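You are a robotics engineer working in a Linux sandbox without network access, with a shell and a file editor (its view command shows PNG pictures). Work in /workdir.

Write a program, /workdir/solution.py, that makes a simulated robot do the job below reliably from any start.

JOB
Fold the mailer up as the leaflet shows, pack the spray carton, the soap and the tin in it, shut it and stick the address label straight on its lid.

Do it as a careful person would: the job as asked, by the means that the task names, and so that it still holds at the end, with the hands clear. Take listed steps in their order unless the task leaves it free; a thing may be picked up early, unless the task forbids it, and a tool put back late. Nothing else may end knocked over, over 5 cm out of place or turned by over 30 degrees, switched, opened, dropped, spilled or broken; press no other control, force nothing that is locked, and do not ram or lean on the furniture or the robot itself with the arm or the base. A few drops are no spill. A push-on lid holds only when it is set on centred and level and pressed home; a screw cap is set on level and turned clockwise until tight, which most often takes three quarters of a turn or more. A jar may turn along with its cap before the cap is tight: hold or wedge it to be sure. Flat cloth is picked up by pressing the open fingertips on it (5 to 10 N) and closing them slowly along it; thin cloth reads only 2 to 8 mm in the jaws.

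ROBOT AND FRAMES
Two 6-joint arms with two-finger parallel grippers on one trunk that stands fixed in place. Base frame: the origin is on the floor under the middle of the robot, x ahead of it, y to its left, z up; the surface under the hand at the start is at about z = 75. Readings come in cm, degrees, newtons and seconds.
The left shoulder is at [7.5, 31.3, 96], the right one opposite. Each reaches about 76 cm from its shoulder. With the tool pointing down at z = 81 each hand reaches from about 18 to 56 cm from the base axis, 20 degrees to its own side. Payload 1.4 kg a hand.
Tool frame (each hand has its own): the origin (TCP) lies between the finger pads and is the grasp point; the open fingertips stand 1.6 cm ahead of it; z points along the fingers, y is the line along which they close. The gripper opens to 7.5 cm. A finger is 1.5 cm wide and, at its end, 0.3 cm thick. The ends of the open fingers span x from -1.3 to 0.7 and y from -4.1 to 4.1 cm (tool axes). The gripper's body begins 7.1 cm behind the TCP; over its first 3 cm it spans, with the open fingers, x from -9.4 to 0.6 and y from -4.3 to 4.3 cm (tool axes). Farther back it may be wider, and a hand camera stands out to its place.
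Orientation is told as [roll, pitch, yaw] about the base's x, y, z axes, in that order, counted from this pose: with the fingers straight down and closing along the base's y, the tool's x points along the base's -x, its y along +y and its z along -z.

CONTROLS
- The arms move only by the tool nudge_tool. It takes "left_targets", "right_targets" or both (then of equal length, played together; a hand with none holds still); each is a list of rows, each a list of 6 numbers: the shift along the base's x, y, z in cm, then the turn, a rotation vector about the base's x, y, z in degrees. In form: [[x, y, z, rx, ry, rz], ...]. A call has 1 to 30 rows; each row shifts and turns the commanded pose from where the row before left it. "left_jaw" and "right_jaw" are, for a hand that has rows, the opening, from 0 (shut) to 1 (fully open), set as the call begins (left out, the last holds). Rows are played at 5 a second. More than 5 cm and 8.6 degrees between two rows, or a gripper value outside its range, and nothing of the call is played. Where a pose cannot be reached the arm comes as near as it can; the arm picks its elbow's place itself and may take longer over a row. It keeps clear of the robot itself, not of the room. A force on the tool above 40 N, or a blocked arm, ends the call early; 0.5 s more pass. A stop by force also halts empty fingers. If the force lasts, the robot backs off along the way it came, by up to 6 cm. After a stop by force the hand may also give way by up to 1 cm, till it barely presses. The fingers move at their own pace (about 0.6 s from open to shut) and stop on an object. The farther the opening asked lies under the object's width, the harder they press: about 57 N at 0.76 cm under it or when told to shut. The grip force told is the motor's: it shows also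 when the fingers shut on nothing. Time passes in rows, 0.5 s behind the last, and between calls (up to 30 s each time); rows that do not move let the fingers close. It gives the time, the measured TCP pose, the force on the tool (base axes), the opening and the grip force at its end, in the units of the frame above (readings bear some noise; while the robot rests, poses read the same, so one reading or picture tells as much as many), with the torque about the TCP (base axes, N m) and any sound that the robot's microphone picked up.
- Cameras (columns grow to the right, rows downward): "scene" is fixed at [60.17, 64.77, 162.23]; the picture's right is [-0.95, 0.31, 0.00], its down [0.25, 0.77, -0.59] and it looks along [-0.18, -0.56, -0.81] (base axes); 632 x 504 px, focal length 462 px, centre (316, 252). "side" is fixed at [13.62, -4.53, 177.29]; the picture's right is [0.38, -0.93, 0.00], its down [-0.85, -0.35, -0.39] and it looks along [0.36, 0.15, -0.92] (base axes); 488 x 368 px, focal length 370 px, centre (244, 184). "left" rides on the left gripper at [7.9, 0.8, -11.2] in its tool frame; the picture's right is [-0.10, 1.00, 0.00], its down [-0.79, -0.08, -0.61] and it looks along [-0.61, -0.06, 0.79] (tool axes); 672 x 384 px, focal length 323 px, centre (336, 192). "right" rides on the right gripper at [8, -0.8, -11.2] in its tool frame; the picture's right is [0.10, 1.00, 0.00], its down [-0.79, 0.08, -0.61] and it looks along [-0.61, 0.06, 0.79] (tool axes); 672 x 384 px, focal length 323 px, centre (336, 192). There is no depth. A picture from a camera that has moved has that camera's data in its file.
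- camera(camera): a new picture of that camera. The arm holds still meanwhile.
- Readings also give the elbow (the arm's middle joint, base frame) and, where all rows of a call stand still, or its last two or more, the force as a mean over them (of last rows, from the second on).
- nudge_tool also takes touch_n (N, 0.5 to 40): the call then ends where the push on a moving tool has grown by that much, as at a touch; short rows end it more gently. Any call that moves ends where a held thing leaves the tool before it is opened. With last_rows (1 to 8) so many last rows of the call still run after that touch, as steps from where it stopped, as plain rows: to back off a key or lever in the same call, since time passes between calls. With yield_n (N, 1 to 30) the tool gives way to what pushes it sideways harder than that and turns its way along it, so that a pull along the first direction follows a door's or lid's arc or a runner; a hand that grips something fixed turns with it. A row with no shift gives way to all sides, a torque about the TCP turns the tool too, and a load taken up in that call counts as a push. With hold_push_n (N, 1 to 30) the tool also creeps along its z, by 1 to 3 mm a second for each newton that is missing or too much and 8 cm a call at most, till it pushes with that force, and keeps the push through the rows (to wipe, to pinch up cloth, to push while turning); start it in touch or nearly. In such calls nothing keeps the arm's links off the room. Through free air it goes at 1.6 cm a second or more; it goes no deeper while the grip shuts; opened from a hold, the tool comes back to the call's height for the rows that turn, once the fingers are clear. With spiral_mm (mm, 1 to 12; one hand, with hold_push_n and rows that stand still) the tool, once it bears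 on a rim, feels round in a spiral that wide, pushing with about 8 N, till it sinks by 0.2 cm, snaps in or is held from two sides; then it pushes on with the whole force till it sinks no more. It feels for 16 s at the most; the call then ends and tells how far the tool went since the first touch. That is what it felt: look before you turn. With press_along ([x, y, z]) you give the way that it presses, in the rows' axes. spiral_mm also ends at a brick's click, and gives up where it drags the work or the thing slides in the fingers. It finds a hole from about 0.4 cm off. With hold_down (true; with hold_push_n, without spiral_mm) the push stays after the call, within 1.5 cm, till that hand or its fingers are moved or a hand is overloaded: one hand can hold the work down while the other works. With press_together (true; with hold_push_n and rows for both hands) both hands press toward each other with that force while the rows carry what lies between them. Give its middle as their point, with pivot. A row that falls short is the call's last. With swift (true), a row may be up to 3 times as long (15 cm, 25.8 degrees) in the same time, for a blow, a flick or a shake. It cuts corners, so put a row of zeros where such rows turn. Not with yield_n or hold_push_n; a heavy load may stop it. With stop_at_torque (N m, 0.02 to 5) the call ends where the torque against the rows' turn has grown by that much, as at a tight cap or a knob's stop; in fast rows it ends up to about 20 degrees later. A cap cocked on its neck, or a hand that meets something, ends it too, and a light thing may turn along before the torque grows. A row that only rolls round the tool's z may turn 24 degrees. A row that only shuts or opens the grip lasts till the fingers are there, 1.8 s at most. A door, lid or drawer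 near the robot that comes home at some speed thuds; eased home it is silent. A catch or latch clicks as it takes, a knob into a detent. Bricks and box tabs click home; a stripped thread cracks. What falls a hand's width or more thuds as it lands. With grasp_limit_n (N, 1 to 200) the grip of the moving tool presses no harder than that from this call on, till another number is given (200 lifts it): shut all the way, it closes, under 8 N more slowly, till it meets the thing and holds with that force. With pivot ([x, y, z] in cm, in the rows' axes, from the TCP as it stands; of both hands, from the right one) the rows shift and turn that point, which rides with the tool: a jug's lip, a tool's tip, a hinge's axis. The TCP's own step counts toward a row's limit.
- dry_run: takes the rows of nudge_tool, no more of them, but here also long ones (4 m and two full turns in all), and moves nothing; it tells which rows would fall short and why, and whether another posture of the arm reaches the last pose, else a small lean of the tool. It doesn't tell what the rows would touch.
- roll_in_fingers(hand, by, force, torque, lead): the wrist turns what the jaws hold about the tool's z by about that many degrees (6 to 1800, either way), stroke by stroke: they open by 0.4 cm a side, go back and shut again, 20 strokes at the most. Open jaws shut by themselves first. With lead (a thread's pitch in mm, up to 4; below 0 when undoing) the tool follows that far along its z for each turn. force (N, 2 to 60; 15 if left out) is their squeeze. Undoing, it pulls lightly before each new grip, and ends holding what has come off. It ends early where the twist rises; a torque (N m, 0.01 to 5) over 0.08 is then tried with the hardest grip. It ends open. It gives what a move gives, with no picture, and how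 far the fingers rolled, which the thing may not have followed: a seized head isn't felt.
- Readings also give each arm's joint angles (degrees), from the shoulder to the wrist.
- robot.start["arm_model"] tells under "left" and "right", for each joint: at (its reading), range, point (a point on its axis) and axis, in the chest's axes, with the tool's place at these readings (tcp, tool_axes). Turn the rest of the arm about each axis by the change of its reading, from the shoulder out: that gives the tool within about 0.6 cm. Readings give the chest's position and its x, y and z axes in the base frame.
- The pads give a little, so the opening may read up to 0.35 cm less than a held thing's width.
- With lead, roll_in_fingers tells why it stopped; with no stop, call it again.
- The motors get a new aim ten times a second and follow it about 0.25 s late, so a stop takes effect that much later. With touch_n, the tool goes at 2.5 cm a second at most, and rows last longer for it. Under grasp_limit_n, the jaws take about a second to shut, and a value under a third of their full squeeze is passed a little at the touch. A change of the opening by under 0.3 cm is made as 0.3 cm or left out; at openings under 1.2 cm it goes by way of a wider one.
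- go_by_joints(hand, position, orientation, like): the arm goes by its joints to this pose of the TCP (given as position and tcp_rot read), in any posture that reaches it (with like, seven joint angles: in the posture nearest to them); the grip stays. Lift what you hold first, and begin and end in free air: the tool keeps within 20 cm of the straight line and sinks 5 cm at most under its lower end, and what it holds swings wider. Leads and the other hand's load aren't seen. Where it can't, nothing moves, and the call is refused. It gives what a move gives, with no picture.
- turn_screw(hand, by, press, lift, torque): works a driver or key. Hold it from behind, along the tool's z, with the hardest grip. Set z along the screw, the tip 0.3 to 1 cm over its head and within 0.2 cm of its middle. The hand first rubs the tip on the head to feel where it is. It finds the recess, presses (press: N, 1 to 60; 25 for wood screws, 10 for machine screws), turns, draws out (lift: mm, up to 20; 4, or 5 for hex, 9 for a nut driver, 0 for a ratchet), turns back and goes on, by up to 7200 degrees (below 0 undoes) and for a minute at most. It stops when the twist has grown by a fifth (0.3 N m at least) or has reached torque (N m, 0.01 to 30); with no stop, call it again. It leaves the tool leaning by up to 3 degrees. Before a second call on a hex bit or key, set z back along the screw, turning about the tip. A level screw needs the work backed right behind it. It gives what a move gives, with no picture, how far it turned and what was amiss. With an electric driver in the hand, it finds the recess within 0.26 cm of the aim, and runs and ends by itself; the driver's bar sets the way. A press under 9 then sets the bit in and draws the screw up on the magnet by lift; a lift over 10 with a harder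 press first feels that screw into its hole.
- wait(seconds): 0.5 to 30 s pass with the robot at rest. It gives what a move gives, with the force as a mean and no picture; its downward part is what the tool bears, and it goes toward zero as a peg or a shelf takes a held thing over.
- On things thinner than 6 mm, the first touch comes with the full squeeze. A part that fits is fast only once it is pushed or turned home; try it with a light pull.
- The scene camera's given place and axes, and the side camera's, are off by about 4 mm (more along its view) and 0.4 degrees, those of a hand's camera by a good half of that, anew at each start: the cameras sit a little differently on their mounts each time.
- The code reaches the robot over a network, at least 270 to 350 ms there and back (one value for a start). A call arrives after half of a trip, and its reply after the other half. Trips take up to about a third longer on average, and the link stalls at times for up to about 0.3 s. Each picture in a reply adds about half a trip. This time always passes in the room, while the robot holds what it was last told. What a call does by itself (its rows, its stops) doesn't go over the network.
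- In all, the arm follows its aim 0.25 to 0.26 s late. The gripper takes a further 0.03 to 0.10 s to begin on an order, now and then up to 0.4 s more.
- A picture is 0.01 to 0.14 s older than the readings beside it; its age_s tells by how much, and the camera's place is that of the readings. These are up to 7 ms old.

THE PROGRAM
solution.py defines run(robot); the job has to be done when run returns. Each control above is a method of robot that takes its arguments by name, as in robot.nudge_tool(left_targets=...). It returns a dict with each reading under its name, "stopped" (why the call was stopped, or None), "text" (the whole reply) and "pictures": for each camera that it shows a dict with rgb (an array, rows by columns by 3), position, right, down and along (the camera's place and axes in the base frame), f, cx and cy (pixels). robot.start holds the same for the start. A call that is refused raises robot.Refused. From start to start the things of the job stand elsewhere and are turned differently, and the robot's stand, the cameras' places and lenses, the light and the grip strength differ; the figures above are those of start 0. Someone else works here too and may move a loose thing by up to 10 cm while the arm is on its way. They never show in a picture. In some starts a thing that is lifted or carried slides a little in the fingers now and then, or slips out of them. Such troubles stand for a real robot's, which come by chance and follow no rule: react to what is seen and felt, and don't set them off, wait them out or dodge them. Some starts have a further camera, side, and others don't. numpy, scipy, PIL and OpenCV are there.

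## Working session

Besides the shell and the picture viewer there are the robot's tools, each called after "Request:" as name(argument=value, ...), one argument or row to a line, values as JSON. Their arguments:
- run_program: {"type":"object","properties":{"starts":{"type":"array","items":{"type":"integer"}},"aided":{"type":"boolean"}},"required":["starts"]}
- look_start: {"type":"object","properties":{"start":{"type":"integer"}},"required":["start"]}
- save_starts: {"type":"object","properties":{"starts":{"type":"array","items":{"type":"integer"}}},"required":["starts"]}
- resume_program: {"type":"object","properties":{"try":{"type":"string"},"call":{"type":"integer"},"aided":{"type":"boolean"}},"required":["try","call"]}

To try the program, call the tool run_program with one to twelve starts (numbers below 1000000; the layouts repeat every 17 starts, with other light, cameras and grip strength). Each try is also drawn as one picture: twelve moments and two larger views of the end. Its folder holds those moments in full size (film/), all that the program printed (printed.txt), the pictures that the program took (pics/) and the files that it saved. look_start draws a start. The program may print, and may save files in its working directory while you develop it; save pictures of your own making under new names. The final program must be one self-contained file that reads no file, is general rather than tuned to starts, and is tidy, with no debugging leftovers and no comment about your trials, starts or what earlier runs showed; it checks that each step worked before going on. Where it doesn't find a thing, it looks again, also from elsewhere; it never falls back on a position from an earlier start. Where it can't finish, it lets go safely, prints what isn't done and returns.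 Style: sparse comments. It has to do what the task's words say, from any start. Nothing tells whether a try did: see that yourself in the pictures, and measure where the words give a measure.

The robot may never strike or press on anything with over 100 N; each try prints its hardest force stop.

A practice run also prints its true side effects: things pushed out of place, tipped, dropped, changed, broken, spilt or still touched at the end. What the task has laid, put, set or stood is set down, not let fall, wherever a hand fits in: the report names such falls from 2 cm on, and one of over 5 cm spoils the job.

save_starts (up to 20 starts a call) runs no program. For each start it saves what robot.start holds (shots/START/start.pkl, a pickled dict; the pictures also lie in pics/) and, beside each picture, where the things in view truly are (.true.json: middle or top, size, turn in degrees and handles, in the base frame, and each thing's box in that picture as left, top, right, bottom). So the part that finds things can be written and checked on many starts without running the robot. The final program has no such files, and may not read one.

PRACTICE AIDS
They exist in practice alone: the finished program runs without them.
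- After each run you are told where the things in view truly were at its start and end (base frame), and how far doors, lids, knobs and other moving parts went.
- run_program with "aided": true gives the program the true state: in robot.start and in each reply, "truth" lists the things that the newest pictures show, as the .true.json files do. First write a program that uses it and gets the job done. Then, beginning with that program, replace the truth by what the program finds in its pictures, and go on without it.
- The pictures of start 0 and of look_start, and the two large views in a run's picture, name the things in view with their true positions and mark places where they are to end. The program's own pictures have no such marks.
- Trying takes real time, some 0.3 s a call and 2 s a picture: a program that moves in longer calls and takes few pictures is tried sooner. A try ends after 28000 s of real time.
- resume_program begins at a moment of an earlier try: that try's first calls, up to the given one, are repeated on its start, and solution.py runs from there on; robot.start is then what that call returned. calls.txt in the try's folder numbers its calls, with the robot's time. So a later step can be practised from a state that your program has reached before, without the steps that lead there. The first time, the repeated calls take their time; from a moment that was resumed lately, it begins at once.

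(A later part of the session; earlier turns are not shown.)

Request:
run_program(
  starts=[68,69,70,71,72,74,75,76],
  aided=true,
)

```text
start 68: the program ran to its end; ended at 513 s after 292 calls; force stops 1, the hardest at 40 N; side effects: order box left front ear is still touched; order box right side is still touched; order box right front ear is still touched; picture: runs/100_start68/film.png
truly, at the start (base frame, cm): mailer middle [40.9, 7.9, 75.1], turned -83.0 degrees; spray carton middle [49.9, 41.5, 75.9], turned 58.0 degrees; mailer inside top [41.3, 7.9, 75.3], turned -83.0 degrees; soap middle [39.6, -22.9, 75.8], turned -104.0 degrees; tin middle [52.5, 30.7, 75.8], turned 67.0 degrees; address label middle [61.0, -28.2, 82.5], turned -57.0 degrees; mailer right front ear middle [33.5, -5.2, 75.1], turned to -0.0 degrees (shut 90.0, open 0.0); mailer left front ear middle [30.5, 18.7, 75.1], turned to -0.0 degrees (shut 90.0, open 0.0); mailer left outer wall middle [39.2, 21.1, 75.1], turned to -0.0 degrees (shut 90.0, open 0.0); mailer left wall top middle [38.7, 24.8, 75.1], turned to 0.0 degrees (shut 90.0, open 0.0); mailer left inner wall middle [38.2, 28.5, 75.1], turned to 0.0 degrees (shut 90.0, open 0.0); mailer right wall top middle [43.0, -9.1, 75.1], turned to 0.0 degrees (shut 90.0, open 0.0); mailer right outer wall middle [42.5, -5.3, 75.1], turned to -0.0 degrees (shut 90.0, open 0.0); mailer right inner wall middle [43.5, -12.8, 75.1], turned to 0.0 degrees (shut 90.0, open 0.0); mailer front wall middle [31.9, 6.7, 75.1], turned to 0.0 degrees (shut 90.0, open 0.0); mailer left back ear middle [48.2, 20.9, 75.1], turned to 0.0 degrees (shut 90.0, open 0.0)
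truly, at the end (base frame, cm): mailer middle [49.9, 12.9, 78.3], turned -64.0 degrees; spray carton middle [49.9, 41.5, 75.9], turned 58.0 degrees; mailer inside top [50.2, 13.0, 78.7], turned -64.0 degrees; soap middle [37.1, -32.7, 75.8], turned -117.0 degrees; tin middle [52.5, 30.7, 75.8], turned 67.0 degrees; address label middle [61.0, -28.2, 82.5], turned -57.0 degrees; mailer front wall middle [42.7, 9.3, 75.4], turned to 37.2 degrees (shut 90.0, open 0.0); mailer right front ear middle [46.6, 1.9, 77.7], turned to 115.2 degrees (shut 90.0, open 0.0); mailer left front ear middle [39.5, 16.1, 76.9], turned to 142.1 degrees (shut 90.0, open 0.0); mailer right outer wall middle [55.8, 1.0, 78.3], turned to 0.0 degrees (shut 90.0, open 0.0); mailer right wall top middle [57.5, -2.4, 78.4], turned to 3.1 degrees (shut 90.0, open 0.0); mailer right inner wall middle [58.3, -5.8, 79.6], turned to 22.5 degrees (shut 90.0, open 0.0); mailer right back ear middle [56.7, 5.8, 85.3], turned to 93.1 degrees (shut 90.0, open 0.0); mailer left outer wall middle [44.0, 24.8, 78.3], turned to 0.0 degrees (shut 90.0, open 0.0); mailer left back ear middle [48.3, 22.7, 85.3], turned to 88.6 degrees (shut 90.0, open 0.0); mailer back wall middle [54.8, 15.3, 84.9], turned to 44.1 degrees (shut 90.0, open 0.0)
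truly, parts that move: mailer right front ear turns from 90 (shut) to 0 (open) degrees: -0 at the start, -1.8 to 172 on the way, 115.2 at the end; mailer left front ear turns from 90 (shut) to 0 (open) degrees: -0 at the start, -0.8 to 172 on the way, 142.1 at the end; mailer left outer wall turns from 90 (shut) to 0 (open) degrees: -0 at the start, -0.1 to 4.3 on the way, 0 at the end; mailer left wall top turns from 90 (shut) to 0 (open) degrees: 0 at the start, 0 to 14.4 on the way, 1.5 at the end; mailer left inner wall turns from 90 (shut) to 0 (open) degrees: 0 at the start, 0 to 49.1 on the way, 20.6 at the end; mailer right wall top turns from 90 (shut) to 0 (open) degrees: 0 at the start, 0 to 15.4 on the way, 3.1 at the end; mailer right outer wall turns from 90 (shut) to 0 (open) degrees: -0 at the start, -0.1 to 3.1 on the way, 0 at the end; mailer right inner wall turns from 90 (shut) to 0 (open) degrees: 0 at the start, 0 to 51.5 on the way, 22.5 at the end

start 69: the program ran to its end; ended at 992 s after 539 calls; force stops 1, the hardest at 40 N; side effects: none; picture: runs/100_start69/film.png
truly, at the start (base frame, cm): mailer middle [45.6, -1.1, 75.1], turned -65.0 degrees; spray carton middle [42.2, 31.2, 75.9], turned 37.0 degrees; mailer inside top [46.0, -1.0, 75.3], turned -65.0 degrees; soap middle [38.9, -32.6, 75.8], turned -35.0 degrees; tin middle [64.2, 30.2, 75.8], turned 52.0 degrees; address label middle [53.0, -43.1, 82.5], turned -59.0 degrees; mailer left front ear middle [32.4, 6.0, 75.1], turned to -0.0 degrees (shut 90.0, open 0.0); mailer left wall top middle [38.4, 14.4, 75.1], turned to 0.0 degrees (shut 90.0, open 0.0); mailer left inner wall middle [36.9, 17.7, 75.1], turned to 0.0 degrees (shut 90.0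, open 0.0); mailer left outer wall middle [40.0, 10.9, 75.1], turned to -0.0 degrees (shut 90.0, open 0.0); mailer left back ear middle [48.7, 13.5, 75.1], turned to 0.0 degrees (shut 90.0, open 0.0); mailer front wall middle [37.4, -5.0, 75.1], turned to 0.0 degrees (shut 90.0, open 0.0); mailer back wall middle [53.9, 2.7, 75.1], turned to -0.0 degrees (shut 90.0, open 0.0); mailer left lid wing middle [57.2, 16.7, 75.1], turned to 0.0 degrees (shut 90.0, open 0.0); label feeder middle [56.7, -40.9, 78.7], turned -59.0 degrees; mailer right front ear middle [42.5, -15.8, 75.1], turned to -0.0 degrees (shut 90.0, open 0.0)
truly, at the end (base frame, cm): address label middle [40.6, -1.4, 82.0], turned -91.0 degrees; mailer left wall top middle [40.2, 10.6, 82.1], turned to 86.7 degrees (shut 90.0, open 0.0); mailer right wall top middle [40.9, -8.4, 82.1], turned to 82.1 degrees (shut 90.0, open 0.0); mailer left outer wall middle [40.2, 10.9, 78.6], turned to 89.6 degrees (shut 90.0, open 0.0); mailer left lid wing middle [40.4, 9.8, 79.3], turned to 89.2 degrees (shut 90.0, open 0.0); mailer left inner wall middle [40.2, 10.2, 78.7], turned to 92.7 degrees (shut 90.0, open 0.0); mailer right outer wall middle [40.9, -8.8, 78.6], turned to 89.7 degrees (shut 90.0, open 0.0); mailer right lid wing middle [41.0, -7.7, 79.3], turned to 89.2 degrees (shut 90.0, open 0.0); mailer right inner wall middle [40.9, -8.1, 78.7], turned to 97.2 degrees (shut 90.0, open 0.0); mailer lid middle [40.6, 1.1, 81.8], turned to 91.4 degrees (shut 90.0, open 0.0); mailer front wall middle [34.8, 0.9, 78.6], turned to 89.3 degrees (shut 90.0, open 0.0); mailer tuck flap middle [35.1, 0.9, 78.5], turned to 88.3 degrees (shut 90.0, open 0.0); mailer back wall middle [46.1, 1.3, 78.6], turned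 to 91.0 degrees (shut 90.0, open 0.0); label feeder middle [56.7, -40.9, 78.7], turned -59.0 degrees
truly, parts that move: mailer left front ear turns from 90 (shut) to 0 (open) degrees: -0 at the start, -0 to 172 on the way, 89.5 at the end; mailer left wall top turns from 90 (shut) to 0 (open) degrees: 0 at the start, 0 to 89.8 on the way, 86.7 at the end; mailer left inner wall turns from 90 (shut) to 0 (open) degrees: 0 at the start, 0 to 136.4 on the way, 92.7 at the end; mailer left outer wall turns from 90 (shut) to 0 (open) degrees: -0 at the start, -0 to 90.5 on the way, 89.6 at the end; mailer left back ear turns from 90 (shut) to 0 (open) degrees: 0 at the start, 0 to 172 on the way, 89.5 at the end; mailer front wall turns from 90 (shut) to 0 (open) degrees: 0 at the start, 0 to 133.8 on the way, 89.3 at the end; mailer back wall turns from 90 (shut) to 0 (open) degrees: -0 at the start, -0 to 92.5 on the way, 91 at the end; mailer left lid wing turns from 90 (shut) to 0 (open) degrees: 0 at the start, 0 to 164.3 on the way, 89.2 at the end

start 70: the program ran to its end; ended at 486 s after 288 calls; force stops 1, the hardest at 40 N; side effects: order box right side is still touched; order box right inner is still touched; order box left front ear is still touched; order box left back ear is still touched; order box right roll is still touched; picture: runs/100_start70/film.png
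truly, at the start (base frame, cm): mailer middle [38.0, 6.1, 75.1], turned -101.0 degrees; spray carton middle [40.7, 38.9, 75.9], turned 129.0 degrees; mailer inside top [38.3, 6.0, 75.3], turned -101.0 degrees; soap middle [42.1, -21.2, 75.8], turned -112.0 degrees; tin middle [61.6, 26.3, 75.8], turned -54.0 degrees; address label middle [57.0, -27.7, 82.5], turned -73.0 degrees; mailer left front ear middle [31.5, 19.6, 75.1], turned to -0.0 degrees (shut 90.0, open 0.0); mailer front wall middle [29.0, 7.8, 75.1], turned to 0.0 degrees (shut 90.0, open 0.0); mailer left outer wall middle [40.5, 19.2, 75.1], turned to -0.0 degrees (shut 90.0, open 0.0); mailer left wall top middle [41.2, 22.9, 75.1], turned to 0.0 degrees (shut 90.0, open 0.0); mailer left inner wall middle [42.0, 26.5, 75.1], turned to 0.0 degrees (shut 90.0, open 0.0); mailer left back ear middle [49.1, 16.2, 75.1], turned to 0.0 degrees (shut 90.0, open 0.0); mailer right front ear middle [26.8, -4.0, 75.1], turned to -0.0 degrees (shut 90.0, open 0.0); mailer back wall middle [46.9, 4.3, 75.1], turned to -0.0 degrees (shut 90.0, open 0.0); mailer right outer wall middle [35.4, -6.9, 75.1], turned to -0.0 degrees (shut 90.0, open 0.0); mailer right wall top middle [34.7, -10.7, 75.1], turned to 0.0 degrees (shut 90.0, open 0.0)
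truly, at the end (base frame, cm): mailer middle [41.7, 2.9, 75.1], turned -88.0 degrees; spray carton middle [40.7, 38.9, 75.9], turned 129.0 degrees; mailer inside top [42.1, 2.9, 75.3], turned -88.0 degrees; soap middle [41.8, -32.8, 75.8], turned -125.0 degrees; tin middle [54.5, 27.4, 75.8], turned -53.0 degrees; address label middle [57.0, -27.7, 82.5], turned -73.0 degrees; mailer right outer wall middle [42.0, -6.9, 78.6], turned to 90.0 degrees (shut 90.0, open 0.0); mailer right inner wall middle [41.9, -6.3, 78.9], turned to 110.3 degrees (shut 90.0, open 0.0); mailer right back ear middle [45.6, -6.5, 78.8], turned to 89.9 degrees (shut 90.0, open 0.0); mailer right wall top middle [42.0, -6.6, 82.2], turned to 69.7 degrees (shut 90.0, open 0.0); mailer right front ear middle [38.6, -6.7, 78.6], turned to 89.5 degrees (shut 90.0, open 0.0); mailer left front ear middle [37.9, 11.6, 78.6], turned to 107.0 degrees (shut 90.0, open 0.0); mailer left back ear middle [45.1, 12.4, 78.8], turned to 92.6 degrees (shut 90.0, open 0.0); mailer front wall middle [35.8, 2.7, 78.6], turned to 85.5 degrees (shut 90.0, open 0.0); mailer back wall middle [47.8, 3.1, 78.6], turned to 81.9 degrees (shut 90.0, open 0.0); mailer lid middle [49.1, 3.1, 87.4], turned to -0.1 degrees (shut 90.0, open 0.0)
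truly, parts that move: mailer left front ear turns from 90 (shut) to 0 (open) degrees: -0 at the start, -0.8 to 172 on the way, 107 at the end; mailer front wall turns from 90 (shut) to 0 (open) degrees: 0 at the start, 0 to 134.7 on the way, 85.5 at the end; mailer left outer wall turns from 90 (shut) to 0 (open) degrees: -0 at the start, -0 to 2.2 on the way, 0.2 at the end; mailer left wall top turns from 90 (shut) to 0 (open) degrees: 0 at the start, 0 to 15.1 on the way, 1.7 at the end; mailer left inner wall turns from 90 (shut) to 0 (open) degrees: 0 at the start, 0 to 45.3 on the way, 18.7 at the end; mailer left back ear turns from 90 (shut) to 0 (open) degrees: 0 at the start, 0 to 172 on the way, 92.6 at the end; mailer right front ear turns from 90 (shut) to 0 (open) degrees: -0 at the start, -1.7 to 172 on the way, 89.5 at the end; mailer back wall turns from 90 (shut) to 0 (open) degrees: -0 at the start, -0 to 92.4 on the way, 81.9 at the end

start 71: the program ran to its end; ended at 510 s after 292 calls; force stops 0; side effects: order box right side is still touched; order box right inner is still touched; order box left front ear is still touched; order box right roll is still touched; picture: runs/100_start71/film.png
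truly, at the start (base frame, cm): mailer middle [40.2, 9.2, 75.1], turned -89.0 degrees; spray carton middle [42.0, 47.9, 75.9], turned -150.0 degrees; mailer inside top [40.6, 9.3, 75.3], turned -89.0 degrees; soap middle [31.4, -19.2, 75.8], turned 57.0 degrees; tin middle [29.3, 31.5, 75.8], turned 24.0 degrees; address label middle [54.8, -23.6, 82.5], turned -67.0 degrees; mailer right front ear middle [31.5, -3.0, 75.1], turned to -0.0 degrees (shut 90.0, open 0.0); mailer left front ear middle [30.9, 21.1, 75.1], turned to -0.0 degrees (shut 90.0, open 0.0); mailer left wall top middle [39.8, 26.3, 75.1], turned to 0.0 degrees (shut 90.0, open 0.0); mailer left outer wall middle [39.9, 22.5, 75.1], turned to -0.0 degrees (shut 90.0, open 0.0); mailer left inner wall middle [39.7, 30.1, 75.1], turned to 0.0 degrees (shut 90.0, open 0.0); mailer right outer wall middle [40.5, -4.0, 75.1], turned to -0.0 degrees (shut 90.0, open 0.0); mailer right wall top middle [40.6, -7.8, 75.1], turned to 0.0 degrees (shut 90.0, open 0.0); mailer front wall middle [31.1, 9.0, 75.1], turned to 0.0 degrees (shut 90.0, open 0.0); mailer right inner wall middle [40.6, -11.6, 75.1], turned to 0.0 degrees (shut 90.0, open 0.0); mailer left back ear middle [48.9, 21.5, 75.1], turned to 0.0 degrees (shut 90.0, open 0.0)
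truly, at the end (base frame, cm): mailer middle [40.7, 8.6, 75.1], turned -86.0 degrees; spray carton middle [42.0, 47.9, 75.9], turned -150.0 degrees; mailer inside top [41.1, 8.6, 75.3], turned -86.0 degrees; soap middle [30.5, -24.5, 75.8], turned 47.0 degrees; tin middle [30.2, 40.6, 75.8], turned 43.0 degrees; mailer right outer wall middle [41.4, -1.2, 78.6], turned to 90.1 degrees (shut 90.0, open 0.0); mailer right inner wall middle [41.4, -0.6, 78.9], turned to 110.5 degrees (shut 90.0, open 0.0); mailer right wall top middle [41.4, -0.8, 82.2], turned to 69.5 degrees (shut 90.0, open 0.0); mailer right front ear middle [37.8, -1.1, 78.8], turned to 89.6 degrees (shut 90.0, open 0.0); mailer right back ear middle [47.8, -0.4, 79.2], turned to 89.7 degrees (shut 90.0, open 0.0); mailer left front ear middle [36.4, 17.3, 78.8], turned to 101.3 degrees (shut 90.0, open 0.0); mailer left back ear middle [46.4, 18.5, 79.2], turned to 91.8 degrees (shut 90.0, open 0.0); mailer front wall middle [34.6, 8.2, 78.5], turned to 82.3 degrees (shut 90.0, open 0.0); mailer back wall middle [48.9, 9.2, 77.5], turned to 41.7 degrees (shut 90.0, open 0.0); mailer left outer wall middle [39.7, 21.9, 75.2], turned to 0.3 degrees (shut 90.0, open 0.0); mailer left wall top middle [39.4, 25.7, 75.2], turned to 1.2 degrees (shut 90.0, open 0.0)
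truly, parts that move: mailer right front ear turns from 90 (shut) to 0 (open) degrees: -0 at the start, -2 to 172 on the way, 89.6 at the end; mailer left front ear turns from 90 (shut) to 0 (open) degrees: -0 at the start, -2 to 172 on the way, 101.3 at the end; mailer left wall top turns from 90 (shut) to 0 (open) degrees: 0 at the start, 0 to 14.1 on the way, 1.2 at the end; mailer left outer wall turns from 90 (shut) to 0 (open) degrees: -0 at the start, -0 to 2.1 on the way, 0.3 at the end; mailer left inner wall turns from 90 (shut) to 0 (open) degrees: 0 at the start, 0 to 47 on the way, 19.7 at the end; mailer right outer wall turns from 90 (shut) to 0 (open) degrees: -0 at the start, -0 to 90.7 on the way, 90.1 at the end; mailer right wall top turns from 90 (shut) to 0 (open) degrees: 0 at the start, 0 to 71.1 on the way, 69.5 at the end; mailer front wall turns from 90 (shut) to 0 (open) degrees: 0 at the start, 0 to 135.5 on the way, 82.3 at the end

start 72: the program ran to its end; ended at 488 s after 283 calls; force stops 0; side effects: order box left front ear is still touched; order box right inner is still touched; picture: runs/100_start72/film.png
truly, at the start (base frame, cm): mailer middle [32.6, 6.7, 75.1], turned -93.0 degrees; spray carton middle [48.3, 46.3, 75.9], turned 73.0 degrees; mailer inside top [33.0, 6.7, 75.3], turned -93.0 degrees; soap middle [35.5, -27.4, 75.8], turned -124.0 degrees; tin middle [64.2, 22.0, 75.8], turned 35.0 degrees; address label middle [48.5, -22.6, 82.5], turned -122.0 degrees; mailer right wall top middle [31.6, -10.3, 75.1], turned to 0.0 degrees (shut 90.0, open 0.0); mailer left outer wall middle [33.3, 20.0, 75.1], turned to -0.0 degrees (shut 90.0, open 0.0); mailer right outer wall middle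 [31.8, -6.5, 75.1], turned to -0.0 degrees (shut 90.0, open 0.0); mailer right inner wall middle [31.4, -14.0, 75.1], turned to 0.0 degrees (shut 90.0, open 0.0); mailer left wall top middle [33.5, 23.8, 75.1], turned to 0.0 degrees (shut 90.0, open 0.0); mailer left back ear middle [42.2, 18.2, 75.1], turned to 0.0 degrees (shut 90.0, open 0.0); mailer left inner wall middle [33.7, 27.5, 75.1], turned to 0.0 degrees (shut 90.0, open 0.0); mailer right front ear middle [23.0, -4.8, 75.1], turned to -0.0 degrees (shut 90.0, open 0.0); mailer right back ear middle [40.9, -5.7, 75.1], turned to 0.0 degrees (shut 90.0, open 0.0); mailer left front ear middle [24.3, 19.2, 75.1], turned to -0.0 degrees (shut 90.0, open 0.0)
truly, at the end (base frame, cm): mailer middle [48.9, 27.4, 77.8], turned -83.0 degrees; spray carton middle [53.1, 45.4, 75.9], turned 71.0 degrees; mailer inside top [49.2, 27.4, 78.1], turned -83.0 degrees; tin middle [55.1, 34.4, 75.8], turned 47.0 degrees; address label middle [48.5, -22.6, 82.5], turned -122.0 degrees; mailer front wall middle [40.6, 26.3, 75.9], turned to 39.3 degrees (shut 90.0, open 0.0); mailer right inner wall middle [47.6, 10.5, 84.1], turned to 43.8 degrees (shut 90.0, open 0.0); mailer right wall top middle [49.2, 11.2, 80.9], turned to 14.0 degrees (shut 90.0, open 0.0); mailer right front ear middle [42.3, 17.6, 78.2], turned to 103.1 degrees (shut 90.0, open 0.0); mailer left front ear middle [40.1, 34.3, 77.8], turned to 127.7 degrees (shut 90.0, open 0.0); mailer right outer wall middle [49.7, 14.5, 79.2], turned to 29.2 degrees (shut 90.0, open 0.0); mailer right back ear middle [53.6, 18.3, 84.3], turned to 89.4 degrees (shut 90.0, open 0.0); mailer right lid wing middle [58.9, 17.2, 92.2], turned to 0.0 degrees (shut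 90.0, open 0.0); mailer back wall middle [54.9, 28.1, 83.7], turned to 45.6 degrees (shut 90.0, open 0.0); mailer left outer wall middle [47.2, 40.6, 77.8], turned to 0.8 degrees (shut 90.0, open 0.0); mailer left back ear middle [51.3, 37.0, 84.3], turned to 94.6 degrees (shut 90.0, open 0.0)
truly, parts that move: mailer right wall top turns from 90 (shut) to 0 (open) degrees: 0 at the start, 0 to 14.4 on the way, 14 at the end; mailer left outer wall turns from 90 (shut) to 0 (open) degrees: -0 at the start, -0.1 to 2.5 on the way, 0.8 at the end; mailer right outer wall turns from 90 (shut) to 0 (open) degrees: -0 at the start, -0 to 29.2 on the way, 29.2 at the end; mailer right inner wall turns from 90 (shut) to 0 (open) degrees: 0 at the start, 0 to 44.1 on the way, 43.8 at the end; mailer left wall top turns from 90 (shut) to 0 (open) degrees: 0 at the start, -0.1 to 11.9 on the way, -0.1 at the end; mailer left back ear turns from 90 (shut) to 0 (open) degrees: 0 at the start, 0 to 172 on the way, 94.6 at the end; mailer left inner wall turns from 90 (shut) to 0 (open) degrees: 0 at the start, 0 to 52.2 on the way, 22.5 at the end; mailer right front ear turns from 90 (shut) to 0 (open) degrees: -0 at the start, -1.8 to 172 on the way, 103.1 at the end

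start 74: the program ran to its end; ended at 512 s after 285 calls; force stops 0; side effects: order box front is still touched; picture: runs/100_start74/film.png
truly, at the start (base frame, cm): mailer middle [27.7, 7.2, 75.1], turned -88.0 degrees; spray carton middle [53.5, 29.5, 75.9], turned 62.0 degrees; mailer inside top [28.1, 7.2, 75.3], turned -88.0 degrees; soap middle [31.9, -28.6, 75.8], turned 1.0 degrees; tin middle [49.7, 40.5, 75.8], turned 171.0 degrees; address label middle [43.6, -26.1, 82.5], turned -72.0 degrees; mailer right outer wall middle [28.1, -6.1, 75.1], turned to -0.0 degrees (shut 90.0, open 0.0); mailer right wall top middle [28.2, -9.9, 75.1], turned to 0.0 degrees (shut 90.0, open 0.0); mailer right inner wall middle [28.3, -13.6, 75.1], turned to 0.0 degrees (shut 90.0, open 0.0); mailer right front ear middle [19.1, -5.1, 75.1], turned to -0.0 degrees (shut 90.0, open 0.0); mailer right back ear middle [37.0, -4.6, 75.1], turned to 0.0 degrees (shut 90.0, open 0.0); mailer front wall middle [18.7, 6.9, 75.1], turned to -0.0 degrees (shut 90.0, open 0.0); mailer back wall middle [36.9, 7.4, 75.1], turned to -0.0 degrees (shut 90.0, open 0.0); mailer left outer wall middle [27.4, 20.5, 75.1], turned to -0.0 degrees (shut 90.0, open 0.0); mailer right lid wing middle [46.1, -3.6, 75.1], turned to 0.0 degrees (shut 90.0, open 0.0); mailer left wall top middle [27.3, 24.3, 75.1], turned to 0.0 degrees (shut 90.0, open 0.0)
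truly, at the end (base frame, cm): mailer middle [43.9, 20.3, 75.9], turned -98.0 degrees; spray carton middle [56.0, 34.7, 75.9], turned 51.0 degrees; mailer inside top [44.3, 20.2, 76.1], turned -98.0 degrees; soap middle [36.2, -41.5, 75.8], turned -23.0 degrees; tin middle [52.4, 45.9, 75.8], turned 176.0 degrees; address label middle [43.6, -26.1, 82.5], turned -72.0 degrees; mailer front wall middle [35.0, 21.6, 75.8], turned to 17.9 degrees (shut 90.0, open 0.0); mailer left front ear middle [36.9, 30.3, 78.1], turned to 103.7 degrees (shut 90.0, open 0.0); mailer right back ear middle [48.1, 10.1, 80.8], turned to 91.1 degrees (shut 90.0, open 0.0); mailer right outer wall middle [42.0, 7.1, 75.9], turned to -0.0 degrees (shut 90.0, open 0.0); mailer right front ear middle [34.3, 12.7, 78.2], turned to 103.4 degrees (shut 90.0, open 0.0); mailer right wall top middle [41.4, 3.4, 75.9], turned to 0.3 degrees (shut 90.0, open 0.0); mailer back wall middle [51.5, 19.2, 79.4], turned to 44.8 degrees (shut 90.0, open 0.0); mailer left outer wall middle [45.8, 33.4, 76.0], turned to 1.5 degrees (shut 90.0, open 0.0); mailer right inner wall middle [40.8, -0.2, 76.5], turned to 10.2 degrees (shut 90.0, open 0.0); mailer left back ear middle [50.9, 28.8, 80.8], turned to 90.6 degrees (shut 90.0, open 0.0)
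truly, parts that move: mailer right outer wall turns from 90 (shut) to 0 (open) degrees: -0 at the start, -0.1 to 2.6 on the way, -0 at the end; mailer right wall top turns from 90 (shut) to 0 (open) degrees: 0 at the start, -4.1 to 15.9 on the way, 0.3 at the end; mailer right inner wall turns from 90 (shut) to 0 (open) degrees: 0 at the start, 0 to 36.1 on the way, 10.2 at the end; mailer right front ear turns from 90 (shut) to 0 (open) degrees: -0 at the start, -3.2 to 172 on the way, 103.4 at the end; mailer right back ear turns from 90 (shut) to 0 (open) degrees: 0 at the start, -0.1 to 172 on the way, 91.1 at the end; mailer front wall turns from 90 (shut) to 0 (open) degrees: -0 at the start, -0 to 136.2 on the way, 17.9 at the end; mailer back wall turns from 90 (shut) to 0 (open) degrees: -0 at the start, -0 to 92.4 on the way, 44.8 at the end; mailer left outer wall turns from 90 (shut) to 0 (open) degrees: -0 at the start, -0 to 2 on the way, 1.5 at the end

start 75: the program ran to its end; ended at 506 s after 291 calls; force stops 0; side effects: order box front is still touched; order box left front ear is still touched; picture: runs/100_start75/film.png
truly, at the start (base frame, cm): mailer middle [36.8, 10.4, 75.1], turned -85.0 degrees; spray carton middle [45.6, 42.2, 75.9], turned -72.0 degrees; mailer inside top [37.2, 10.5, 75.3], turned -85.0 degrees; soap middle [35.1, -20.7, 75.8], turned -83.0 degrees; tin middle [59.7, 29.3, 75.8], turned 119.0 degrees; address label middle [44.9, -27.3, 82.5], turned -75.0 degrees; mailer left front ear middle [26.9, 21.6, 75.1], turned to -0.0 degrees (shut 90.0, open 0.0); mailer left wall top middle [35.4, 27.5, 75.1], turned to 0.0 degrees (shut 90.0, open 0.0); mailer left outer wall middle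 [35.7, 23.7, 75.1], turned to -0.0 degrees (shut 90.0, open 0.0); mailer right inner wall middle [38.6, -10.3, 75.1], turned to 0.0 degrees (shut 90.0, open 0.0); mailer right wall top middle [38.3, -6.6, 75.1], turned to 0.0 degrees (shut 90.0, open 0.0); mailer left inner wall middle [35.0, 31.2, 75.1], turned to 0.0 degrees (shut 90.0, open 0.0); mailer right front ear middle [28.9, -2.3, 75.1], turned to -0.0 degrees (shut 90.0, open 0.0); mailer right outer wall middle [37.9, -2.8, 75.1], turned to -0.0 degrees (shut 90.0, open 0.0); mailer left back ear middle [44.7, 23.2, 75.1], turned to 0.0 degrees (shut 90.0, open 0.0); mailer front wall middle [27.8, 9.7, 75.1], turned to -0.0 degrees (shut 90.0, open 0.0)
truly, at the end (base frame, cm): mailer middle [47.9, 25.6, 76.9], turned -81.0 degrees; spray carton middle [51.3, 47.4, 75.9], turned -69.0 degrees; mailer inside top [48.2, 25.7, 77.1], turned -81.0 degrees; soap middle [31.0, -23.0, 75.8], turned -85.0 degrees; address label middle [44.9, -27.3, 82.5], turned -75.0 degrees; mailer front wall middle [39.6, 24.2, 76.8], turned to 46.5 degrees (shut 90.0, open 0.0); mailer left front ear middle [38.8, 31.2, 77.3], turned to 167.4 degrees (shut 90.0, open 0.0); mailer right inner wall middle [50.9, 5.2, 78.0], turned to 13.3 degrees (shut 90.0, open 0.0); mailer right wall top middle [50.7, 8.8, 76.9], turned to 4.9 degrees (shut 90.0, open 0.0); mailer right front ear middle [42.4, 15.7, 78.9], turned to 103.4 degrees (shut 90.0, open 0.0); mailer right outer wall middle [50.1, 12.5, 76.9], turned to 0.2 degrees (shut 90.0, open 0.0); mailer left outer wall middle [45.7, 38.7, 76.9], turned to 1.3 degrees (shut 90.0, open 0.0); mailer left back ear middle [51.0, 35.7, 82.6], turned to 91.6 degrees (shut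 90.0, open 0.0); mailer back wall middle [54.8, 26.8, 81.6], turned to 45.3 degrees (shut 90.0, open 0.0); mailer left wall top middle [45.0, 42.5, 77.0], turned to 2.0 degrees (shut 90.0, open 0.0); mailer right back ear middle [54.1, 17.0, 82.6], turned to 89.5 degrees (shut 90.0, open 0.0)
truly, parts that move: mailer left front ear turns from 90 (shut) to 0 (open) degrees: -0 at the start, -2.2 to 172 on the way, 167.4 at the end; mailer left wall top turns from 90 (shut) to 0 (open) degrees: 0 at the start, 0 to 16 on the way, 2 at the end; mailer left outer wall turns from 90 (shut) to 0 (open) degrees: -0 at the start, -0 to 2.1 on the way, 1.3 at the end; mailer right inner wall turns from 90 (shut) to 0 (open) degrees: 0 at the start, 0 to 36.9 on the way, 13.3 at the end; mailer right wall top turns from 90 (shut) to 0 (open) degrees: 0 at the start, 0 to 17.4 on the way, 4.9 at the end; mailer left inner wall turns from 90 (shut) to 0 (open) degrees: 0 at the start, 0 to 44.3 on the way, 18.1 at the end; mailer right front ear turns from 90 (shut) to 0 (open) degrees: -0 at the start, -2.2 to 172 on the way, 103.4 at the end; mailer right outer wall turns from 90 (shut) to 0 (open) degrees: -0 at the start, -0.1 to 2.6 on the way, 0.2 at the end

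start 76: the program ran to its end; ended at 741 s after 436 calls; force stops 1, the hardest at 40 N; side effects: none; picture: runs/100_start76/film.png
truly, at the start (base frame, cm): mailer middle [35.7, 1.1, 75.1], turned -94.0 degrees; spray carton middle [59.0, 26.3, 75.9], turned 156.0 degrees; mailer inside top [36.1, 1.1, 75.3], turned -94.0 degrees; soap middle [39.8, -31.9, 75.8], turned 88.0 degrees; tin middle [43.0, 31.1, 75.8], turned 151.0 degrees; address label middle [53.4, -26.9, 82.5], turned -92.0 degrees; mailer left front ear middle [27.7, 13.8, 75.1], turned to -0.0 degrees (shut 90.0, open 0.0); mailer left outer wall middle [36.7, 14.4, 75.1], turned to -0.0 degrees (shut 90.0, open 0.0); mailer left wall top middle [37.0, 18.1, 75.1], turned to 0.0 degrees (shut 90.0, open 0.0); mailer front wall middle [26.7, 1.8, 75.1], turned to -0.0 degrees (shut 90.0, open 0.0); mailer left inner wall middle [37.3, 21.9, 75.1], turned to 0.0 degrees (shut 90.0, open 0.0); mailer left back ear middle [45.6, 12.4, 75.1], turned to 0.0 degrees (shut 90.0, open 0.0); mailer back wall middle [44.8, 0.4, 75.1], turned to -0.0 degrees (shut 90.0, open 0.0); mailer right front ear middle [25.9, -10.2, 75.1], turned to -0.0 degrees (shut 90.0, open 0.0); mailer left lid wing middle [54.6, 11.0, 75.1], turned to 0.0 degrees (shut 90.0, open 0.0); mailer right outer wall middle [34.7, -12.2, 75.1], turned to -0.0 degrees (shut 90.0, open 0.0)
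truly, at the end (base frame, cm): mailer middle [28.7, 0.4, 75.1], turned -94.0 degrees; spray carton middle [32.0, 3.8, 76.2], turned 85.0 degrees; mailer inside top [29.1, 0.4, 75.3], turned -94.0 degrees; soap middle [30.1, -5.1, 76.1], turned -177.0 degrees; tin middle [27.4, 3.7, 76.1], turned 144.0 degrees; address label middle [53.4, -26.9, 82.5], turned -92.0 degrees; mailer left lid wing middle [46.6, 10.3, 79.8], turned to 0.0 degrees (shut 90.0, open 0.0); mailer lid middle [45.8, -0.9, 79.8], turned to -1.9 degrees (shut 90.0, open 0.0); mailer tuck flap middle [53.8, -1.5, 82.8], turned to -0.0 degrees (shut 90.0, open 0.0); mailer left back ear middle [37.1, 9.3, 78.8], turned to 90.2 degrees (shut 90.0, open 0.0); mailer back wall middle [37.5, -0.3, 76.5], turned to 22.8 degrees (shut 90.0, open 0.0); mailer right lid wing middle [45.0, -12.1, 79.7], turned to -1.5 degrees (shut 90.0, open 0.0); mailer left wall top middle [29.4, 9.9, 82.1], turned to 81.9 degrees (shut 90.0, open 0.0); mailer left inner wall middle [29.4, 9.5, 78.7], turned to 97.4 degrees (shut 90.0, open 0.0); mailer left outer wall middle [29.5, 10.2, 78.6], turned to 89.7 degrees (shut 90.0, open 0.0); label feeder middle [57.7, -27.0, 78.7], turned -92.0 degrees
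truly, parts that move: mailer left front ear turns from 90 (shut) to 0 (open) degrees: -0 at the start, -0.9 to 172 on the way, 89.9 at the end; mailer left outer wall turns from 90 (shut) to 0 (open) degrees: -0 at the start, -0.1 to 90.5 on the way, 89.7 at the end; mailer left wall top turns from 90 (shut) to 0 (open) degrees: 0 at the start, 0 to 83.3 on the way, 81.9 at the end; mailer front wall turns from 90 (shut) to 0 (open) degrees: -0 at the start, -0 to 134.8 on the way, 90.3 at the end; mailer left inner wall turns from 90 (shut) to 0 (open) degrees: 0 at the start, 0 to 135.7 on the way, 97.4 at the end; mailer left back ear turns from 90 (shut) to 0 (open) degrees: 0 at the start, 0 to 172 on the way, 90.2 at the end; mailer back wall turns from 90 (shut) to 0 (open) degrees: -0 at the start, -0 to 92.5 on the way, 22.8 at the end; mailer right front ear turns from 90 (shut) to 0 (open) degrees: -0 at the start, -1.9 to 172 on the way, 89.5 at the end
```

```bash
cd /workdir; ls; wc -l dev/src/*.py; ls -d 1* 09* | tail -30
```

```text
dev
pics
runs
shots
solution.py
start0
  122 dev/src/a_base.py
  297 dev/src/b_see.py
   72 dev/src/c_rig.py
   99 dev/src/d_look.py
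  103 dev/src/d_move.py
  192 dev/src/e_fold.py
   43 dev/src/e_pack.py
   62 dev/src/f_shut.py
   36 dev/src/g_label.py
    5 dev/src/h_job.py
 1031 totalls: cannot access '1*': No such file or directory
ls: cannot access '09*': No such file or directory
```

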